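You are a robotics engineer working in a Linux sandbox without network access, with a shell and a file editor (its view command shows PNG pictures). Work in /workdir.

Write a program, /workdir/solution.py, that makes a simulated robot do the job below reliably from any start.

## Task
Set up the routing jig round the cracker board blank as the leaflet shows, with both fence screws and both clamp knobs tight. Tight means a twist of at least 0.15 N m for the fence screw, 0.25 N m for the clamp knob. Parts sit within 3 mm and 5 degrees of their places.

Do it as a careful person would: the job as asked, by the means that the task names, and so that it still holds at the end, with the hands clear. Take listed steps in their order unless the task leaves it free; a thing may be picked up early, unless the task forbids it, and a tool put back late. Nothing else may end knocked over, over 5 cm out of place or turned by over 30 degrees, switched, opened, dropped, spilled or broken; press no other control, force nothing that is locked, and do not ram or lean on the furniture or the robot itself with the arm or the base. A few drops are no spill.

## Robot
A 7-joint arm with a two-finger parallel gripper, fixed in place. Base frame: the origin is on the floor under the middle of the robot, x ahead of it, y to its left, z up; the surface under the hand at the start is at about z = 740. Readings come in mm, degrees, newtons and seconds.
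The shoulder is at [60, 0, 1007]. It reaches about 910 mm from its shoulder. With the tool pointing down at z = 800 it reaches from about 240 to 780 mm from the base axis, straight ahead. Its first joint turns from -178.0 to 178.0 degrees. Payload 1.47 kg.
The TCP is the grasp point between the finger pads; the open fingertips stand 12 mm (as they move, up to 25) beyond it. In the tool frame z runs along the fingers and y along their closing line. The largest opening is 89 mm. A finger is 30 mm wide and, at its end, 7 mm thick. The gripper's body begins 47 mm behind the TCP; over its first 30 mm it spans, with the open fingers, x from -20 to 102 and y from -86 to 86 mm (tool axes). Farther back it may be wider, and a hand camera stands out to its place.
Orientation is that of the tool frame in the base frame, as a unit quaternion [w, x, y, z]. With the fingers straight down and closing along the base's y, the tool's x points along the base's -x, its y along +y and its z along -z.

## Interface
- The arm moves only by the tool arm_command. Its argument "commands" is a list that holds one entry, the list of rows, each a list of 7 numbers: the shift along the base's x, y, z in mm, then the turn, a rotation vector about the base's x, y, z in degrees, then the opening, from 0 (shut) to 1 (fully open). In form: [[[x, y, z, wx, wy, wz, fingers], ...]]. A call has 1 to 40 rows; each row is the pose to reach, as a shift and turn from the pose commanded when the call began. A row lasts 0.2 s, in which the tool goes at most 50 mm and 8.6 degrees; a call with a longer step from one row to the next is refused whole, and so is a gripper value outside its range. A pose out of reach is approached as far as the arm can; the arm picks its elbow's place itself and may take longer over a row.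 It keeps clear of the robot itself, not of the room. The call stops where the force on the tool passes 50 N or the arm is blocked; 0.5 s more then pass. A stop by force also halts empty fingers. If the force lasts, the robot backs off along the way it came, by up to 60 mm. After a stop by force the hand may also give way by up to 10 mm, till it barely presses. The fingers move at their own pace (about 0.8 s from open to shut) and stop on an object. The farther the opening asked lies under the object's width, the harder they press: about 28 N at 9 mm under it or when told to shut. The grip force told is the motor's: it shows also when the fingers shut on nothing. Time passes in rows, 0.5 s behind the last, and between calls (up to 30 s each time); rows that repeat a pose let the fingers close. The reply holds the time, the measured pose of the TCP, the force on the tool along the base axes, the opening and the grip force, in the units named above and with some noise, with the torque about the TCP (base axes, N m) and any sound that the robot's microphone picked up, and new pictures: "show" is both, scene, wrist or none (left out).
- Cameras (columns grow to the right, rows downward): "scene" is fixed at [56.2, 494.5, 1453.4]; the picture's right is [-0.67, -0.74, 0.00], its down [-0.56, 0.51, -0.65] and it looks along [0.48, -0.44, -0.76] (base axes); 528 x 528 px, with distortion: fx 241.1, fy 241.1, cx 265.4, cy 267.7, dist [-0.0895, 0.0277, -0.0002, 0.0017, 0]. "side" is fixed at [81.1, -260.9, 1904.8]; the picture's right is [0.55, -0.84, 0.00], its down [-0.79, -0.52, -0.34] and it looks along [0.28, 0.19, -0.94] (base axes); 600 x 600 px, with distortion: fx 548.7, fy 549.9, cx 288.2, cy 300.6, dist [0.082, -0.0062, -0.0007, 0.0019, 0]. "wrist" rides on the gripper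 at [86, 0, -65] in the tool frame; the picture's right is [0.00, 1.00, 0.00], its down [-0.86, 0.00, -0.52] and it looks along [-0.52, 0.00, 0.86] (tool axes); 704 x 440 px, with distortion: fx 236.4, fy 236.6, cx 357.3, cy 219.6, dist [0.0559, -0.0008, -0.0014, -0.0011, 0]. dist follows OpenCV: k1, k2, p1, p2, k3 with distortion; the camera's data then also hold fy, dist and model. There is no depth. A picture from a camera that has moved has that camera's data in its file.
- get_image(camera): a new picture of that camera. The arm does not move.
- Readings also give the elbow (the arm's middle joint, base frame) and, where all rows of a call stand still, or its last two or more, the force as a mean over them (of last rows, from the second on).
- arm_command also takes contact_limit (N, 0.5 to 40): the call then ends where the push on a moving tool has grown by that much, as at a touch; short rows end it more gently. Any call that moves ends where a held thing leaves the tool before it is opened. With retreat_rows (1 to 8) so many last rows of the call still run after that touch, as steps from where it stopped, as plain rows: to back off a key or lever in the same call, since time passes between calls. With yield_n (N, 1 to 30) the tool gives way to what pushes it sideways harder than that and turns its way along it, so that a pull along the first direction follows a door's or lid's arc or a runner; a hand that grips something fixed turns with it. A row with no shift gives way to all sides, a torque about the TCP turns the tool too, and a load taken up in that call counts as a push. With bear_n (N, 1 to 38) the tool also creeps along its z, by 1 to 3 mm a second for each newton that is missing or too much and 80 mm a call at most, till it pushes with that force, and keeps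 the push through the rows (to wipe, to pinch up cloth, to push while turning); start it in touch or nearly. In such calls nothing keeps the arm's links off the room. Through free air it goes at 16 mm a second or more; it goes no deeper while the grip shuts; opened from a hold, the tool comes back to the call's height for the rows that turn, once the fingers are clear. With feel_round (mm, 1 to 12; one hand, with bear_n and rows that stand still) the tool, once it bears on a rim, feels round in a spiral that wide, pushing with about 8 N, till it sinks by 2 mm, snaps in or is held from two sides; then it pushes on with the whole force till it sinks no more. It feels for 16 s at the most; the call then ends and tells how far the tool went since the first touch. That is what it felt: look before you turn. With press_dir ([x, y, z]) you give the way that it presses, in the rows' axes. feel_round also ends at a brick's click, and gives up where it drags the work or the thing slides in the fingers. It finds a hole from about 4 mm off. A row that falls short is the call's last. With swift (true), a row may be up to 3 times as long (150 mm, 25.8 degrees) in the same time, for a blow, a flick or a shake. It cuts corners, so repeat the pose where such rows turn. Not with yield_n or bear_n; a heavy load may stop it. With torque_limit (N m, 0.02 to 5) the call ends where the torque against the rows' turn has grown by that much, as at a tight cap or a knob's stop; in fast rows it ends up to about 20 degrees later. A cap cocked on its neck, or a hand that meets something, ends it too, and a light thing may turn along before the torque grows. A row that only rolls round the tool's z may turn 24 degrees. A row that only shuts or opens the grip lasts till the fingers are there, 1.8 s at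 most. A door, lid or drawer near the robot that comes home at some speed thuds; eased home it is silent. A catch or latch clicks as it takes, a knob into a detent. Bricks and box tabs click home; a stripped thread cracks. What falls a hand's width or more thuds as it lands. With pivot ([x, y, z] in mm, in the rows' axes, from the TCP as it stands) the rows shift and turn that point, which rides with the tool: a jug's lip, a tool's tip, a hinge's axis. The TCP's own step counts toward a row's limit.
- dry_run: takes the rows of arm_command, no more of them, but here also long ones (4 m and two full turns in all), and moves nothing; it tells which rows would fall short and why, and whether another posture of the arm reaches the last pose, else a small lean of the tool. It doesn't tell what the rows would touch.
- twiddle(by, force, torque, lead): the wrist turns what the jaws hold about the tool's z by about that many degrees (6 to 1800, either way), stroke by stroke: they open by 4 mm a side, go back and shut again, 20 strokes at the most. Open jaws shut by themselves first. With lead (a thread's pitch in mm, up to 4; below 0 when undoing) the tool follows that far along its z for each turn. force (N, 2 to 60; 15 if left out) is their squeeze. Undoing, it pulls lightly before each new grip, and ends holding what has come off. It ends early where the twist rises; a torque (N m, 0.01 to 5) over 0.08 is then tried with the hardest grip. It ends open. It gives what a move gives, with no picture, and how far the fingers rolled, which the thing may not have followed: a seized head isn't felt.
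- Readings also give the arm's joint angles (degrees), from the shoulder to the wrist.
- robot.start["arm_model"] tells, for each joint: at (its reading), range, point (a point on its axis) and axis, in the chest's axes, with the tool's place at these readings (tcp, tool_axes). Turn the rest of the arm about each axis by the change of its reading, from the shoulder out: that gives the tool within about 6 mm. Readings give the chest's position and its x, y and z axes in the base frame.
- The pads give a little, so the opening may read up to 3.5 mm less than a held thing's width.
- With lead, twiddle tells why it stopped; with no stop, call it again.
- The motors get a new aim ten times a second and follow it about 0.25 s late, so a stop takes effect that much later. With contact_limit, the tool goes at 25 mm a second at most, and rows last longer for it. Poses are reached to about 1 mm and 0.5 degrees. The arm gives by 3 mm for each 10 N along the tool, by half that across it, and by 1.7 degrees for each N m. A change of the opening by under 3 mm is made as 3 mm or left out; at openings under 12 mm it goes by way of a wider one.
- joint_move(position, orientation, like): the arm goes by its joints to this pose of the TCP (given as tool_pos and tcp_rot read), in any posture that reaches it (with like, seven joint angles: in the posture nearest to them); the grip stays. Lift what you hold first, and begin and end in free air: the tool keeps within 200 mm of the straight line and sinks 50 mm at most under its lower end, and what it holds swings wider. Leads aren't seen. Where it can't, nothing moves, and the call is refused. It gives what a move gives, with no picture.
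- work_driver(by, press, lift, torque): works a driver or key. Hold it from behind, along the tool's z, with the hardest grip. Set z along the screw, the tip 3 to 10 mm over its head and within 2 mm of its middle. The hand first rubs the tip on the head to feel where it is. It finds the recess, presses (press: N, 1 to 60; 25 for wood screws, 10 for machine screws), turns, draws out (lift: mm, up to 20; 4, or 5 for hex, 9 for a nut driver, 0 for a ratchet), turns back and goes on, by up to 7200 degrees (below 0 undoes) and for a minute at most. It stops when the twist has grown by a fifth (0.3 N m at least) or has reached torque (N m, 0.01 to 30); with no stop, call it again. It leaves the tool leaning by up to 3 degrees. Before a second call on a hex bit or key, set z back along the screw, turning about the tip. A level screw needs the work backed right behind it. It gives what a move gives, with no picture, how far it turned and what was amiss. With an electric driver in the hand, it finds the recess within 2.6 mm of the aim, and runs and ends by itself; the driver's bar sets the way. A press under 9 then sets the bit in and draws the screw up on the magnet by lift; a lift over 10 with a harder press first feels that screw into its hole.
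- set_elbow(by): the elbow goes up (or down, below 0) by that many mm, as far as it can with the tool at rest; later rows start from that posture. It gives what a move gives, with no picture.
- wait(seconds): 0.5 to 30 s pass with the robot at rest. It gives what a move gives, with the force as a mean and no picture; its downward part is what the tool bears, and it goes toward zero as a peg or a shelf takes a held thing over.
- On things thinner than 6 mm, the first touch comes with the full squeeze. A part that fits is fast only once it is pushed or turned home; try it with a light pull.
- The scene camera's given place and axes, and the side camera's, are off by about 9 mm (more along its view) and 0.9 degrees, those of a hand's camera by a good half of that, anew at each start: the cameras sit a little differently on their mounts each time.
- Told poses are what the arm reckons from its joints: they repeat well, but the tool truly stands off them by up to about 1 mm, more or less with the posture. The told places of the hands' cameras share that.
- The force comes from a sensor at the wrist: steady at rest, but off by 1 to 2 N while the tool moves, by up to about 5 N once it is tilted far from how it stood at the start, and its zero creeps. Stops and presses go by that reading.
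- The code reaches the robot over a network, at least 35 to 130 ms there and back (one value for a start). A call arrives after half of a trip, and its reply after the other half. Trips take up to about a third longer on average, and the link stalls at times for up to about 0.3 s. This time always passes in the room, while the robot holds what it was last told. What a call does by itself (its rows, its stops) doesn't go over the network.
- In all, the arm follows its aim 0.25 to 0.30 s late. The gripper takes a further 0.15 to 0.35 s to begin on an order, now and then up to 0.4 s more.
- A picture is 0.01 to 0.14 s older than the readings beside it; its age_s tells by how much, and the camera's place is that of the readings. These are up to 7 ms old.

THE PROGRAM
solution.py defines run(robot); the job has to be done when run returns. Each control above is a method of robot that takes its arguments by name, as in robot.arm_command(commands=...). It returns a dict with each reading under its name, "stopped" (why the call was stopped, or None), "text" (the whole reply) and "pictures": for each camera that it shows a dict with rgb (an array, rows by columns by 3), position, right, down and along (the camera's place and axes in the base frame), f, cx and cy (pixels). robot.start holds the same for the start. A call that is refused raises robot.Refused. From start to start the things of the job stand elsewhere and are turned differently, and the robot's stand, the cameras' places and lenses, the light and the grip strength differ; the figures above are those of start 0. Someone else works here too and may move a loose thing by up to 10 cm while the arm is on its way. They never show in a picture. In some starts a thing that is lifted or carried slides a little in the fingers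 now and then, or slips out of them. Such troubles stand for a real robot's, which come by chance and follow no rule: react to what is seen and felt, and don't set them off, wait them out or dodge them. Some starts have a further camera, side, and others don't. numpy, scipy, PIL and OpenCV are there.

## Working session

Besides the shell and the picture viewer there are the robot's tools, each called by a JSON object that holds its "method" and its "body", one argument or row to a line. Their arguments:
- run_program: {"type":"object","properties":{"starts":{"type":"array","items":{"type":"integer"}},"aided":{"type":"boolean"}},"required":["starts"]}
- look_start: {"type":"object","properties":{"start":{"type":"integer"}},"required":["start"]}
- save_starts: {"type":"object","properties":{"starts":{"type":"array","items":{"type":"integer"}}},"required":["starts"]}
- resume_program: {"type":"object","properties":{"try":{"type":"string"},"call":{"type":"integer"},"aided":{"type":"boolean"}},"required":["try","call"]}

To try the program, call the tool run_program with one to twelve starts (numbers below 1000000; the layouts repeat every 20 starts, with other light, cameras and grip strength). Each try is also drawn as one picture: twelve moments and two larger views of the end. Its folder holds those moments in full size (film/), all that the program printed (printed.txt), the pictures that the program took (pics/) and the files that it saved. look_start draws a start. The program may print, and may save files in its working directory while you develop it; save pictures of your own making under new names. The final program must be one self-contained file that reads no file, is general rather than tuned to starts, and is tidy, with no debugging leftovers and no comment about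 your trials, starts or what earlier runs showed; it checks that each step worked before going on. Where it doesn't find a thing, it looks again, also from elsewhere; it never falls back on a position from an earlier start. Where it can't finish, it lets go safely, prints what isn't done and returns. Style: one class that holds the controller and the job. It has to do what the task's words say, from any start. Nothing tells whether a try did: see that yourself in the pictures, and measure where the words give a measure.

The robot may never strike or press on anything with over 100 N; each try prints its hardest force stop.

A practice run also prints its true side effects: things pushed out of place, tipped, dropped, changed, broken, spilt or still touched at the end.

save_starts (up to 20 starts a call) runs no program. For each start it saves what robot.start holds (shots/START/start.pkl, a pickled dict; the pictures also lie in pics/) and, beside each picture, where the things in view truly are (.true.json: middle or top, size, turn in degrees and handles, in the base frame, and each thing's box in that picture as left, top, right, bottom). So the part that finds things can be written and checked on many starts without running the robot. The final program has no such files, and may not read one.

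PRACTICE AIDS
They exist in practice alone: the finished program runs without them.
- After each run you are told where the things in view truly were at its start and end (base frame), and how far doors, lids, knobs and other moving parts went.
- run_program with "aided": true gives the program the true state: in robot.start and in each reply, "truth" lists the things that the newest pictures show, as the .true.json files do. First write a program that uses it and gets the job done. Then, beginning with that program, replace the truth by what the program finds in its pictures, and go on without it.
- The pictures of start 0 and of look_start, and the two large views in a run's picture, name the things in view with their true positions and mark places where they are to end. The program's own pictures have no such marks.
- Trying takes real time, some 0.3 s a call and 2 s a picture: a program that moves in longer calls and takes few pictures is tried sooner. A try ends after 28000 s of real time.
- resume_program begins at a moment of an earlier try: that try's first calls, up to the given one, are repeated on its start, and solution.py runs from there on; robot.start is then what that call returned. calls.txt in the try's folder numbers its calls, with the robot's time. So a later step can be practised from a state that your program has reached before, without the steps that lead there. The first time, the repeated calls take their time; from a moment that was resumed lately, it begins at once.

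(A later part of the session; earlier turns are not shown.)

```bash
cd /workdir && ls -la . dev runs && wc -l dev/*.py
```

```text
.:
total 76
drwxr-xr-x  8 agent agent  4096 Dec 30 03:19 .
drwxr-xr-x 22 root  root   4096 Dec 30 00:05 ..
drwxr-xr-x  2 agent agent  4096 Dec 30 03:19 __pycache__
-rw-r--r--  1 agent agent 29465 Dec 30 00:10 all_truth.txt
drwxr-xr-x  2 agent agent  4096 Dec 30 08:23 dev
drwxr-xr-x  2 agent agent  4096 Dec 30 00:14 pics
drwxr-xr-x 41 agent agent  4096 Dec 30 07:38 runs
drwxr-xr-x 22 agent agent  4096 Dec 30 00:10 shots
-rw-r--r--  1 agent agent  2814 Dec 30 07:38 solution.py
drwxr-xr-x  3 agent agent  4096 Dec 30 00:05 start0

dev:
total 3008
drwxr-xr-x 2 agent agent    4096 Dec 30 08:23 .
drwxr-xr-x 8 agent agent    4096 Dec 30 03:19 ..
-rw-r--r-- 1 agent agent    1471 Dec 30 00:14 bamap.py
-rw-r--r-- 1 agent agent    4080 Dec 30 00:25 base.py
-rw-r--r-- 1 agent agent    1730 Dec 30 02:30 cal.pkl
-rw-r--r-- 1 agent agent     571 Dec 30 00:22 cal1.py
-rw-r--r-- 1 agent agent    2855 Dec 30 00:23 cal2.py
-rw-r--r-- 1 agent agent    1521 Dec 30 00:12 cam.py
-rw-r--r-- 1 agent agent    4545 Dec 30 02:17 collect.py
-rw-r--r-- 1 agent agent    5929 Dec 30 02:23 collect2.py
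-rw-r--r-- 1 agent agent    6132 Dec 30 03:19 dbg.py
-rw-r--r-- 1 agent agent     451 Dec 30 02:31 ds.py
-rw-r--r-- 1 agent agent 2779110 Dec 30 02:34 fit.pkl
-rw-r--r-- 1 agent agent   72310 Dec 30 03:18 jig.py
-rw-r--r-- 1 agent agent   47837 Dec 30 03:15 jig_v1.py
-rw-r--r-- 1 agent agent    1564 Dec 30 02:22 kin.py
-rw-r--r-- 1 agent agent     259 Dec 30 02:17 m.py
-rwxr-xr-x 1 agent agent      97 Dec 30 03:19 mk.sh
-rw-r--r-- 1 agent agent     192 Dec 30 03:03 o1.py
-rw-r--r-- 1 agent agent    1101 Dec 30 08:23 o10.py
-rw-r--r-- 1 agent agent     395 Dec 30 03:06 o2.py
-rw-r--r-- 1 agent agent     324 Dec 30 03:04 o3.py
-rw-r--r-- 1 agent agent     842 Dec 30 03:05 o4.py
-rw-r--r-- 1 agent agent    1488 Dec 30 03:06 o5.py
-rw-r--r-- 1 agent agent     278 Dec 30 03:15 o6.py
-rw-r--r-- 1 agent agent     874 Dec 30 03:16 o7.py
-rw-r--r-- 1 agent agent     621 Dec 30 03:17 o8.py
-rw-r--r-- 1 agent agent     896 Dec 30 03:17 o9.py
-rw-r--r-- 1 agent agent    2295 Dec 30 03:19 off.py
-rw-r--r-- 1 agent agent    5253 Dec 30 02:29 p1.py
-rw-r--r-- 1 agent agent    4648 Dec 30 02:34 p2.py
-rw-r--r-- 1 agent agent    7327 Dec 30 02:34 p3.py
-rw-r--r-- 1 agent agent     636 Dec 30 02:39 run_look.py
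-rw-r--r-- 1 agent agent     467 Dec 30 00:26 show.py
-rw-r--r-- 1 agent agent     927 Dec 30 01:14 t1.py
-rw-r--r-- 1 agent agent     597 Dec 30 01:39 t2.py
-rw-r--r-- 1 agent agent    1187 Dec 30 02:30 t3.py
-rw-r--r-- 1 agent agent     314 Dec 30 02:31 t4.py
-rw-r--r-- 1 agent agent    2238 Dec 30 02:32 t5.py
-rw-r--r-- 1 agent agent     349 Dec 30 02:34 t6.py

runs:
total 164
drwxr-xr-x 41 agent agent 4096 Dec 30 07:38 .
drwxr-xr-x  8 agent agent 4096 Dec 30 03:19 ..
drwxr-xr-x  4 agent agent 4096 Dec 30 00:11 002_start11
drwxr-xr-x  4 agent agent 4096 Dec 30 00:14 003_start11
drwxr-xr-x  4 agent agent 4096 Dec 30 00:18 004_start11
drwxr-xr-x  4 agent agent 4096 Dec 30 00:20 005_start11
drwxr-xr-x  4 agent agent 4096 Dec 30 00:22 006_start11
drwxr-xr-x  4 agent agent 4096 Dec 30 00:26 007_start11
drwxr-xr-x  4 agent agent 4096 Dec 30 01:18 008_start11
drwxr-xr-x  4 agent agent 4096 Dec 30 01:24 009_start11
drwxr-xr-x  4 agent agent 4096 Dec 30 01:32 010_start11
drwxr-xr-x  4 agent agent 4096 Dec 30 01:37 011_start11
drwxr-xr-x  4 agent agent 4096 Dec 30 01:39 012_start11
drwxr-xr-x  4 agent agent 4096 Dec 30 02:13 013_start19
drwxr-xr-x  4 agent agent 4096 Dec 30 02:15 013_start2
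drwxr-xr-x  4 agent agent 4096 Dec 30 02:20 014_start11
drwxr-xr-x  4 agent agent 4096 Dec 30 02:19 014_start15
drwxr-xr-x  4 agent agent 4096 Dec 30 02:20 014_start17
drwxr-xr-x  4 agent agent 4096 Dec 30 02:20 014_start19
drwxr-xr-x  4 agent agent 4096 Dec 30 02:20 014_start3
drwxr-xr-x  4 agent agent 4096 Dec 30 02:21 014_start4
drwxr-xr-x  4 agent agent 4096 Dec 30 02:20 014_start5
drwxr-xr-x  4 agent agent 4096 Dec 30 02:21 014_start6
drwxr-xr-x  4 agent agent 4096 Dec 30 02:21 014_start8
drwxr-xr-x  4 agent agent 4096 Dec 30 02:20 014_start9
drwxr-xr-x  4 agent agent 4096 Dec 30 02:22 015_start19
drwxr-xr-x  4 agent agent 4096 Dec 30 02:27 016_start23
drwxr-xr-x  4 agent agent 4096 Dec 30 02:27 016_start25
drwxr-xr-x  4 agent agent 4096 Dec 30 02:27 016_start27
drwxr-xr-x  4 agent agent 4096 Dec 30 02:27 016_start29
drwxr-xr-x  4 agent agent 4096 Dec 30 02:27 016_start31
drwxr-xr-x  4 agent agent 4096 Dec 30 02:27 016_start32
drwxr-xr-x  4 agent agent 4096 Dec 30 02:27 016_start35
drwxr-xr-x  4 agent agent 4096 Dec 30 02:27 016_start39
drwxr-xr-x  4 agent agent 4096 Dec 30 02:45 017_start42
drwxr-xr-x  4 agent agent 4096 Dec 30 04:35 018_start0
drwxr-xr-x  4 agent agent 4096 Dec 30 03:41 018_start42
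drwxr-xr-x  4 agent agent 4096 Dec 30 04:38 018_start43
drwxr-xr-x  4 agent agent 4096 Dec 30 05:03 019_start42
drwxr-xr-x  4 agent agent 4096 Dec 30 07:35 020_start42
drwxr-xr-x  4 agent agent 4096 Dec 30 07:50 021_start0
    29 dev/bamap.py
    77 dev/base.py
    13 dev/cal1.py
    51 dev/cal2.py
    28 dev/cam.py
    82 dev/collect.py
   109 dev/collect2.py
   107 dev/dbg.py
    10 dev/ds.py
  1339 dev/jig.py
   871 dev/jig_v1.py
    30 dev/kin.py
     5 dev/m.py
     5 dev/o1.py
    19 dev/o10.py
     9 dev/o2.py
     8 dev/o3.py
    16 dev/o4.py
    26 dev/o5.py
     8 dev/o6.py
    15 dev/o7.py
     9 dev/o8.py
    17 dev/o9.py
    44 dev/off.py
    83 dev/p1.py
    78 dev/p2.py
   109 dev/p3.py
    13 dev/run_look.py
     7 dev/show.py
    14 dev/t1.py
    12 dev/t2.py
    18 dev/t3.py
     8 dev/t4.py
    35 dev/t5.py
     9 dev/t6.py
  3313 total
```

```bash
cd /workdir && sed -n 1,420p dev/jig.py
```

```text
"""Set up the routing jig round the cracker board blank, in the order of the leaflet.

The hand camera finds the jig's base by its holes and is calibrated on them. Each part is
proposed by its colour, measured by fitting the edges of its model in several views, taken
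with a planned grip, felt into its seat and checked there by eye. Lengths are in mm and
angles in degrees. The jig's frame has its origin in the middle of the base's top, x along
the base and y away from the robot.
"""
import itertools
import re
from types import SimpleNamespace as Record

import cv2
import numpy as np
from scipy import ndimage
from scipy.optimize import least_squares
from scipy.spatial.transform import Rotation


def disc(radius, x=0, y=0, lobes=0):
    """An outline as (x, y, half length, half width, corner radius, height of six lobes)."""
    return x, y, radius, radius, radius, lobes


def slab(length, width, corner=0, x=0, y=0):
    return x, y, length / 2, width / 2, corner, 0


def turn(axis, angle):
    return Rotation.from_euler(axis, angle, degrees=True).as_matrix()


def rotvec(matrix):
    return Rotation.from_matrix(matrix).as_rotvec(degrees=True)


def wrap(angle, period=360):
    return (angle + period / 2) % period - period / 2


def bearing(vector):
    return np.degrees(np.arctan2(vector[1], vector[0]))


def slope(vector):
    """The angle of a unit vector from the vertical."""
    return np.degrees(np.arccos(np.clip(vector[2], -1, 1)))


def ramp(value, zero, one):
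    return np.clip((value - zero) / (one - zero), 0, 1)


def sample(image, pixels, mode=cv2.INTER_LINEAR):
    return cv2.remap(image, pixels.astype(np.float32), None, mode, borderMode=cv2.BORDER_REPLICATE)


UP = np.array([0.0, 0.0, 1.0])
DOWNWARD = np.diag([1.0, -1.0, -1.0])
FULL_OPENING = 89.0
THREAD_PITCH = 1.25

BASE_HOLES = np.array([(-210, -15, 0), (210, -15, 0), (-148.5, -15, 0), (-90, -55.5, 0),
                       (90, -55.5, 0), (-45, 57, 0), (45, 57, 0)], float)
BASE_HOLE_RADII = (5.4, 5.4, 5.4, 5.4, 5.4, 7.0, 7.0)
# The heights of the table, the parts boards, the base, the blank and the seated template.
LEVELS = (-20, -11, 0, 20, 32)

# A shape is a stack of layers: (bottom, top, outline, holes...). Parts are gripped by the first.
SHAPES = {
    "fence": [(-10, 10, slab(210, 52, 2), disc(4.5, -85, -12), disc(4.5, 85, -12),
               disc(4.5, -45, 13.5), disc(4.5, 45, 13.5))],
    "blank": [(-10, 10, slab(280, 64, 1))],
    "template": [(-6, 6, slab(280, 113, 5), slab(220, 42, 14, 0, -5.5),
                  disc(4.5, -85, 41), disc(4.5, 85, 41))],
    "bar": [(-8, 8, slab(104, 28, 5), disc(4.4))],
    "knob": [(-1, 13, disc(19.1, lobes=3.3), disc(4.3)), (-13, -1, disc(10.7), disc(4.3))],
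    "post": [(-9.5, 22.5, disc(11)), (-22.5, -9.5, disc(5))],
    "peg": [(-1, 14, disc(7.7)), (-14, -1, disc(5))],
    "screw": [(9, 17, disc(6.3)), (-17, 9, disc(3.6))],
    "socket": [(-6.5, 6.5, disc(11), disc(5))],
    "key": [(-9, 9, slab(76, 20, 4))],
    "key holder": [(-50, -9, disc(4)), (-87, -46, disc(12))],
    "spacers": [(-18, -6, slab(280, 113))],
    "leaflet foot": [(0, 2, slab(420, 24))],
    "leaflet": [(0, 305, slab(440, 160, 0, 0, 75))],
    "base": [(-20, 0, slab(464, 190, 10), *(disc(5.4, x, y) for x, y, _ in BASE_HOLES))],
    "fittings": [(0, 66, disc(4, -176, -15)), (0, 66, disc(4, 176, -15)), (0, 35, disc(4, -85, 31.5)),
                 (0, 35, disc(4, 85, 31.5)), (0, 20, slab(18, 50, 0, 149.5, -15))],
    "table": [(-60, -20, slab(3000, 3000))],
    "beside the table": [(-60, 170, slab(400, 2000, 0, -835, 0))],
}

# What is looked for: its colour, how many there are, the turn after which it looks the same
# (0 if it is round), the tilts at which it can rest, and the step of the search in yaw.
LOOKS = {
    "fence": Record(tint="red", count=1, period=360, rests=(0,), step=3),
    "blank": Record(tint="beech", count=1, period=180, rests=(0,), step=3),
    "template": Record(tint="ply", count=1, period=360, rests=(0,), step=3),
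    "key": Record(tint="orange", count=1, period=180, rests=(0,), step=10),
    "bar": Record(tint="blue", count=2, period=180, rests=(0,), step=6),
    "knob": Record(tint="dark", count=2, period=60, rests=(0, 55, 90, 180), step=12),
    "post": Record(tint="white", count=2, period=0, rests=(0, 90, 180), step=15),
    "peg": Record(tint="brass", count=3, period=0, rests=(0, 90, 180), step=20),
    "screw": Record(tint="dark", count=2, period=0, rests=(0, 83), step=15),
    "socket": Record(tint="brown", count=7, period=0, rests=(0,), step=360),
    "leaflet foot": Record(tint="paper", count=1, period=180, rests=(0,), step=3),
}
SCANNED = [kind for kind in LOOKS if kind != "leaflet foot"]
DOUBTFUL, SURE = 0.25, 0.42  # scores of a fit

# How a part is handled, in its own frame: the middle (y) and width of what is gripped, the
# height that the fingers must stay above once it rests in its seat, how far it travels from
# first meeting the seat to resting there, and how much of that it may fall when it is let go.
HANDLING = {
    "fence": Record(middle=0, width=52, ledge=-10, travel=35, fall=0),
    "screw": Record(middle=0, width=13, ledge=4, travel=21, fall=12),
    "peg": Record(middle=0, width=16, ledge=-1, travel=13, fall=8),
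    "blank": Record(middle=0, width=64, ledge=10, travel=20, fall=13),
    "template": Record(middle=36, width=41, ledge=-6, travel=15, fall=6),
    "post": Record(middle=0, width=22, ledge=-9.5, travel=13, fall=8),
    "bar": Record(middle=0, width=28, ledge=-20, travel=34, fall=0),
    "knob": Record(middle=0, width=39, ledge=-20, travel=11, fall=0),
}
# Threaded parts: how far they sink while they are turned home, how far above their middle the
# fingertips stay when they are home, and the twist to end on in N m.
THREADS = {"screw": Record(sink=5, tips=10.3, torque=0.22), "knob": Record(sink=7, tips=-4, torque=0.35)}

# The leaflet's steps: the part and where its middle ends, in the jig's frame.
STEPS = [
    ("fence", (0, 43.5, 10)), ("screw", (45, 57, 11)), ("screw", (-45, 57, 11)),
    ("peg", (-148.5, -15, 1)), ("peg", (-90, -55.5, 1)), ("peg", (90, -55.5, 1)),
    ("blank", (0, -15, 10)), ("template", (0, -9.5, 26)),
    ("post", (-210, -15, 9.5)), ("post", (210, -15, 9.5)),
    ("bar", (-176, -15, 40)), ("bar", (176, -15, 40)),
    ("knob", (-176, -15, 61)), ("knob", (176, -15, 61)),
]


class Stuck(Exception):
    """The job cannot go on."""


class JigSetter:
    """The controller of the arm and the job that it does."""

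    def __init__(self, robot):
        self.robot = robot
        self.note(robot.start)
        self.opening = min(self.width / FULL_OPENING, 1.0)
        model, chest = robot.start["arm_model"], np.array(robot.start["chest position"])
        axes = np.array(model["axis"], float)
        self.arm = Record(at=np.array(model["at"]), range=np.array(model["range"]),
                          points=np.array(model["point"]) + chest,
                          axes=axes / np.linalg.norm(axes, axis=1, keepdims=True),
                          tcp=np.array(model["tcp"]) + chest, R=np.array(model["tool_axes"]).T)
        self.shoulder = self.arm.points[1]
        self.mount = np.zeros(6)  # the hand camera's shift and turn from its told place
        self.cast = None          # the colour of the base, which other colours are judged by
        self.jig = None           # the base, whose pose is the jig's frame
        self.floors = []          # surfaces that things lie on
        self.things = []          # everything else that stands about
        self.gripped = 0.0        # the opening at which the fingers closed on that part
        self.held = None          # the part in the hand, posed in the tool's frame
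        self.dead_ends = []       # sightings that a close look did not bear out
        self.cache = {}

    # ------------------------------------------------------------------ shapes

    @staticmethod
    def thing(kind, p, R, layers=None):
        return Record(kind=kind, p=np.array(p, float), R=R, layers=layers or SHAPES[kind],
                      seated=False, score=0.0, fresh=True)

    @staticmethod
    def outline_distance(outline, x, y):
        cx, cy, length, width, corner, lobes = outline
        u, v = abs(x - cx) - length + corner, abs(y - cy) - width + corner
        d = np.hypot(np.maximum(u, 0), np.maximum(v, 0)) + np.minimum(np.maximum(u, v), 0) - corner
        return d + lobes * np.cos(6 * np.arctan2(y, x)) if lobes else d

    def distance(self, thing, points):
        """The signed distance of points from a thing."""
        local = (points - thing.p) @ thing.R
        x, y, z = local[..., 0], local[..., 1], local[..., 2]
        nearest = np.inf
        for bottom, top, outline, *holes in thing.layers:
            side = self.outline_distance(outline, x, y)
            for hole in holes:
                side = np.maximum(side, -self.outline_distance(hole, x, y))
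            face = np.maximum(bottom - z, z - top)
            outside = np.hypot(np.maximum(side, 0), np.maximum(face, 0))
            nearest = np.minimum(nearest, outside + np.minimum(np.maximum(side, face), 0))
        return nearest

    def solid(self, kind):
        """Points that fill a part, in its own frame."""
        if ("solid", kind) not in self.cache:
            layers = SHAPES[kind]
            length, width = (layers[0][2][i] + layers[0][2][5] for i in (2, 3))
            step = np.clip(length / 30, 1, 2.5)
            spans = (-length, length), (-width, width), (layers[-1][0], layers[0][1])
            axes = [np.linspace(a, b, int((b - a) / step) + 2) for a, b in spans]
            grid = np.stack(np.meshgrid(*axes), -1).reshape(-1, 3)
            self.cache["solid", kind] = grid[self.distance(self.thing(kind, 0, np.eye(3)), grid) < 0.1]
        return self.cache["solid", kind]

    def contour(self, outline):
        """Evenly spaced points on an outline, and its outward normals at and between them."""
        rays = np.exp(1j * np.linspace(0, 2 * np.pi, 4000))
        middle = complex(*outline[:2])
        inner, outer = np.zeros(4000), np.full(4000, outline[2] + outline[3] + 5.0)
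        for _ in range(18):
            radius = (inner + outer) / 2
            line = middle + radius * rays
            outside = self.outline_distance(outline, line.real, line.imag) > 0
            inner, outer = np.where(outside, inner, radius), np.where(outside, radius, outer)
        run = np.r_[0, np.cumsum(abs(np.diff(line)))]
        count = int(run[-1] / np.clip(outline[2] / 25, 1, 3))

        def at(shift):
            return np.interp((np.arange(count) + shift) * run[-1] / count, run, line, period=run[-1])

        chords = [at(shift + 0.2) - at(shift - 0.2) for shift in (0, -0.5, 0.5)]
        return [np.c_[q.real, q.imag, np.zeros(count)] for q in [at(0)] + [-1j * c / abs(c) for c in chords]]

    def edges(self, kind):
        """A part's edge points: place, tangent, both faces' normals, is a rim, is a hole's."""
        if ("edges", kind) not in self.cache:
            rows = []
            for bottom, top, *outlines in SHAPES[kind]:
                for index, outline in enumerate(outlines):
                    points, normal, before, after = self.contour(outline)
                    one, hole = np.ones((len(points), 1)), index > 0
                    for z, face in ((bottom, -UP), (top, UP)):
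                        rows.append(np.hstack([points + z * UP, np.cross(UP, normal), one * face,
                                               -normal if hole else normal, one, one * hole]))
                    for z in [] if hole else np.arange(bottom + 1, top - 0.5, np.clip(outline[2] / 25, 1, 3)):
                        rows.append(np.hstack([points + z * UP, one * UP, before, after, 0 * one, 0 * one]))
            rows = np.vstack(rows)
            beside = rows[:, :3] + 0.3 * (rows[:, 6:9] + rows[:, 9:12])
            self.cache["edges", kind] = rows[self.distance(self.thing(kind, 0, np.eye(3)), beside) > 0.2]
        return self.cache["edges", kind]

    def underside(self, kind, R):
        """How far a part's lowest point lies under its middle."""
        return -(self.edges(kind)[:, :3] @ R[2]).min()

    @staticmethod
    def tip(width):
        """How far the fingertips stand beyond the TCP."""
        return np.sqrt(55 ** 2 - (width / 2 - 8.5) ** 2) - 30

    def finger_boxes(self, width):
        tip, half = self.tip(width), width / 2
        links = ((15, half, half + 7.5, tip - 20, tip), (15, half, half + 16, tip - 40, tip - 20),
                 (18, half, half + 33, tip - 67, tip - 40), (20, 0, half + 42, -95, -44))
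        return [((-x, x), (side * y0, side * y1), (z0, z1)) for x, y0, y1, z0, z1 in links for side in (1, -1)]

    def hand(self, width):
        """Points on the hand in the tool's frame, each with the room that it should keep."""
        key = "hand", round(width)
        if key not in self.cache:
            boxes = self.finger_boxes(round(width)) + [
                ((-22, 22), (-52, 52), (-77, -47)), ((-38, 38), (-52, 52), (-150, -77)),
                ((20, 103), (-25, 25), (-110, -47)), ((-50, 50), (-50, 50), (-300, -150))]
            steps = (4, 4, 6, 6, 9, 9, 9, 9, 9, 10, 9, 25)
            rooms = (0, 0, 1.5, 1.5, 4, 4, 4, 4, 4, 6, 6, 15)
            rows = []
            for box, step, room in zip(boxes, steps, rooms):
                axes = [np.linspace(a, b, int(abs(b - a) / step) + 2) for a, b in box]
                grid = np.stack(np.meshgrid(*axes), -1).reshape(-1, 3)
                skin = grid[(abs(grid[:, :, None] - np.array(box)) < 1e-6).any((1, 2))]
                rows.append(np.c_[skin, np.full(len(skin), room)])
            self.cache[key] = np.vstack(rows)
        return self.cache[key]

    def room(self, p, R, width, things, load=None):
        """The least spare room between the hand, with its load, and the things."""
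        body = self.hand(width)
        if load is not None:
            points = load.p + self.solid(load.kind)[::7] @ load.R.T
            body = np.vstack([body, np.c_[points, np.zeros(len(points))]])
        points, least = p + body[:, :3] @ R.T, 50.0
        middle = p - 60 * R[:, 2]
        for thing in things:
            if self.distance(thing, middle) < 260:
                least = min(least, (self.distance(thing, points) - body[:, 3]).min())
        return least

    def top(self, part):
        return part.p[2] + self.underside(part.kind, -part.R)

    def on_jig(self, x, y, z=0.0):
        return self.jig.p + self.jig.R @ (x, y, z)

    # ------------------------------------------------------------------ the arm

    def note(self, reply):
        self.reply = reply
        self.p = np.array(reply["tool_pos"], float)
        self.R = Rotation.from_quat(np.roll(reply["tcp_rot"], -1)).as_matrix()
        self.joints = np.array(reply["joint angles"], float)
        self.width = reply["width"]
        self.force = np.array(reply["wrist_force"], float)
        return reply

    def forward(self, joints):
        """The tool's pose and Jacobian at these joint angles."""
        turns = Rotation.from_rotvec(self.arm.axes * (joints - self.arm.at)[:, None], degrees=True)
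        R, shift, axes, points = np.eye(3), np.zeros(3), [], []
        for axis, point, step in zip(self.arm.axes, self.arm.points, turns.as_matrix()):
            axes.append(R @ axis)
            points.append(R @ point + shift)
            shift, R = shift + R @ (point - step @ point), R @ step
        p, axes = R @ self.arm.tcp + shift, np.array(axes)
        return p, R @ self.arm.R, np.vstack([np.cross(axes, p - points).T, 200 * axes.T])

    @staticmethod
    def attitude(yaw, tilt):
        """The tool pointing down with its camera toward yaw; a tilt above 0 lowers the camera."""
        return turn("z", yaw) @ turn("y", tilt) @ DOWNWARD

    def wrist_turn(self, p, R):
        """The tool's yaw, counted from the direction in which the arm reaches out."""
        return wrap(bearing(R[:, 1]) + 90 - bearing(p - self.shoulder))

    def inverse(self, p, R):
        """The joint angles for a pose with the elbow up, or None if it is out of easy reach."""
        joints = np.array([bearing(p - self.shoulder), 0, 0, 110, 0, 70, -self.wrist_turn(p, R)])
        free = [0, 1, 3, 4, 5, 6]
        for _ in range(15):
            at, axes, jacobian = self.forward(joints)
            error = np.r_[p - at, 200 * np.radians(rotvec(R @ axes.T))]
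            if np.linalg.norm(error) < 0.5:
                spare = np.minimum(joints - self.arm.range[:, 0], self.arm.range[:, 1] - joints)
                return joints if (spare > (10, 10, 0, 24, 10, 10, 20)).all() and joints[5] > 8 else None
            jacobian = jacobian[:, free]
            step = np.degrees(np.linalg.solve(jacobian.T @ jacobian + 25 * np.eye(6), jacobian.T @ error))
            joints[free] += step * min(1, 30 / abs(step).max())
        return None

    def follow(self, poses, **options):
        """Runs through poses, one to a row; tells whether the last one was reached."""
        size = 40 if "contact_limit" in options else 20
        for first in range(0, len(poses), size):
            part = poses[first:first + size]
            rows = [[float(n) for n in (*(p - self.p), *rotvec(R @ self.R.T), self.opening)] for p, R in part]
            self.note(self.robot.arm_command(commands=[rows], **options))
            if self.reply["stopped"] or np.linalg.norm(self.p - part[-1][0]) > 4:
                return False
        return True

    def line(self, start, end, step):
        """Poses along a straight line, with the wrist turning the way that its joint allows."""
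        (p0, R0), (p1, R1) = start, end
        yaw0, yaw1 = (bearing(p - self.shoulder) + self.wrist_turn(p, R) for p, R in (start, end))
        if np.linalg.norm(rotvec(R1 @ R0.T)) < 20:
            yaw1 = yaw0 + wrap(yaw1 - yaw0)
        rest = turn("z", -yaw0) @ R0
        lean = rotvec(turn("z", -yaw1) @ R1 @ rest.T)
        count = int(max(np.linalg.norm(p1 - p0) / step, np.hypot(yaw1 - yaw0, np.linalg.norm(lean)) / 7)) + 1
        return [(p0 + f * (p1 - p0), turn("z", yaw0 + f * (yaw1 - yaw0))
                 @ Rotation.from_rotvec(f * lean, degrees=True).as_matrix() @ rest)
                for f in np.arange(1, count + 1) / count]

    def glide(self, p, R=None, step=25.0, **options):
        return self.follow(self.line((self.p, self.R), (p, self.R if R is None else R), step), **options)

    def settle(self, p, R):
        """Goes to a nearby pose as exactly as the arm can."""
        for _ in range(4):
            if np.linalg.norm(self.p - p) < 0.3 and np.linalg.norm(rotvec(R @ self.R.T)) < 0.25:
                break
            self.follow(self.line((self.p, self.R), (p, R), 15) + [(p, R)])

    def feel(self, p, R, force=4.0, step=1.5):
        """Creeps to a pose, or till it touches something; tells how far short it stopped."""
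        self.glide(p, R, step, contact_limit=force)
        return np.linalg.norm(self.p - p)

    def grip(self, width):
        self.opening = float(np.clip(width / FULL_OPENING, 0, 1))
        self.follow([(self.p, self.R)] * 2)

    def fly(self, p, R):
        """Goes to a pose by the joints, round or over what is in the way; tells whether it did."""
        things = self.things + self.floors
        need = min(12.0, self.room(self.p, self.R, self.width, things, self.held) - 2,
                   self.room(p, R, self.width, things, self.held) - 2)

        def lifted(at, axes, lift):
            inward = (self.shoulder - at) * (1, 1, 0)
            return at + lift * (UP + inward * ramp(np.linalg.norm(inward), 420, 600) / 700), axes

        def free(first, last):
            shares = np.linspace(0, 1, int(abs(last - first).max() / 3) + 2)
            poses = (self.forward(first + f * (last - first))[:2] for f in shares)
            return all(self.room(*pose, self.width, things, self.held) >= need for pose in poses)

        for lifts in ((0, 0), (60, 0), (0, 60), (60, 60), (130, 130), (220, 220)):
            poses = [lifted(*pose, lift) for pose, lift in zip(((self.p, self.R), (p, R)), lifts) if lift]
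            poses.append((p, R))
            postures = [self.inverse(*pose) for pose in poses]
            if any(joints is None for joints in postures):
                continue
            if not all(map(free, [self.joints] + postures, postures)):
                continue
            try:
                for (at, axes), joints in zip(poses, postures):
                    quaternion = np.roll(Rotation.from_matrix(axes).as_quat(), 1)
                    self.note(self.robot.joint_move(position=at.tolist(), orientation=quaternion.tolist(),
                                                    like=joints.tolist()))
                    if self.reply["stopped"]:
                        return False
                return True
            except self.robot.Refused:
                continue
        return False
```

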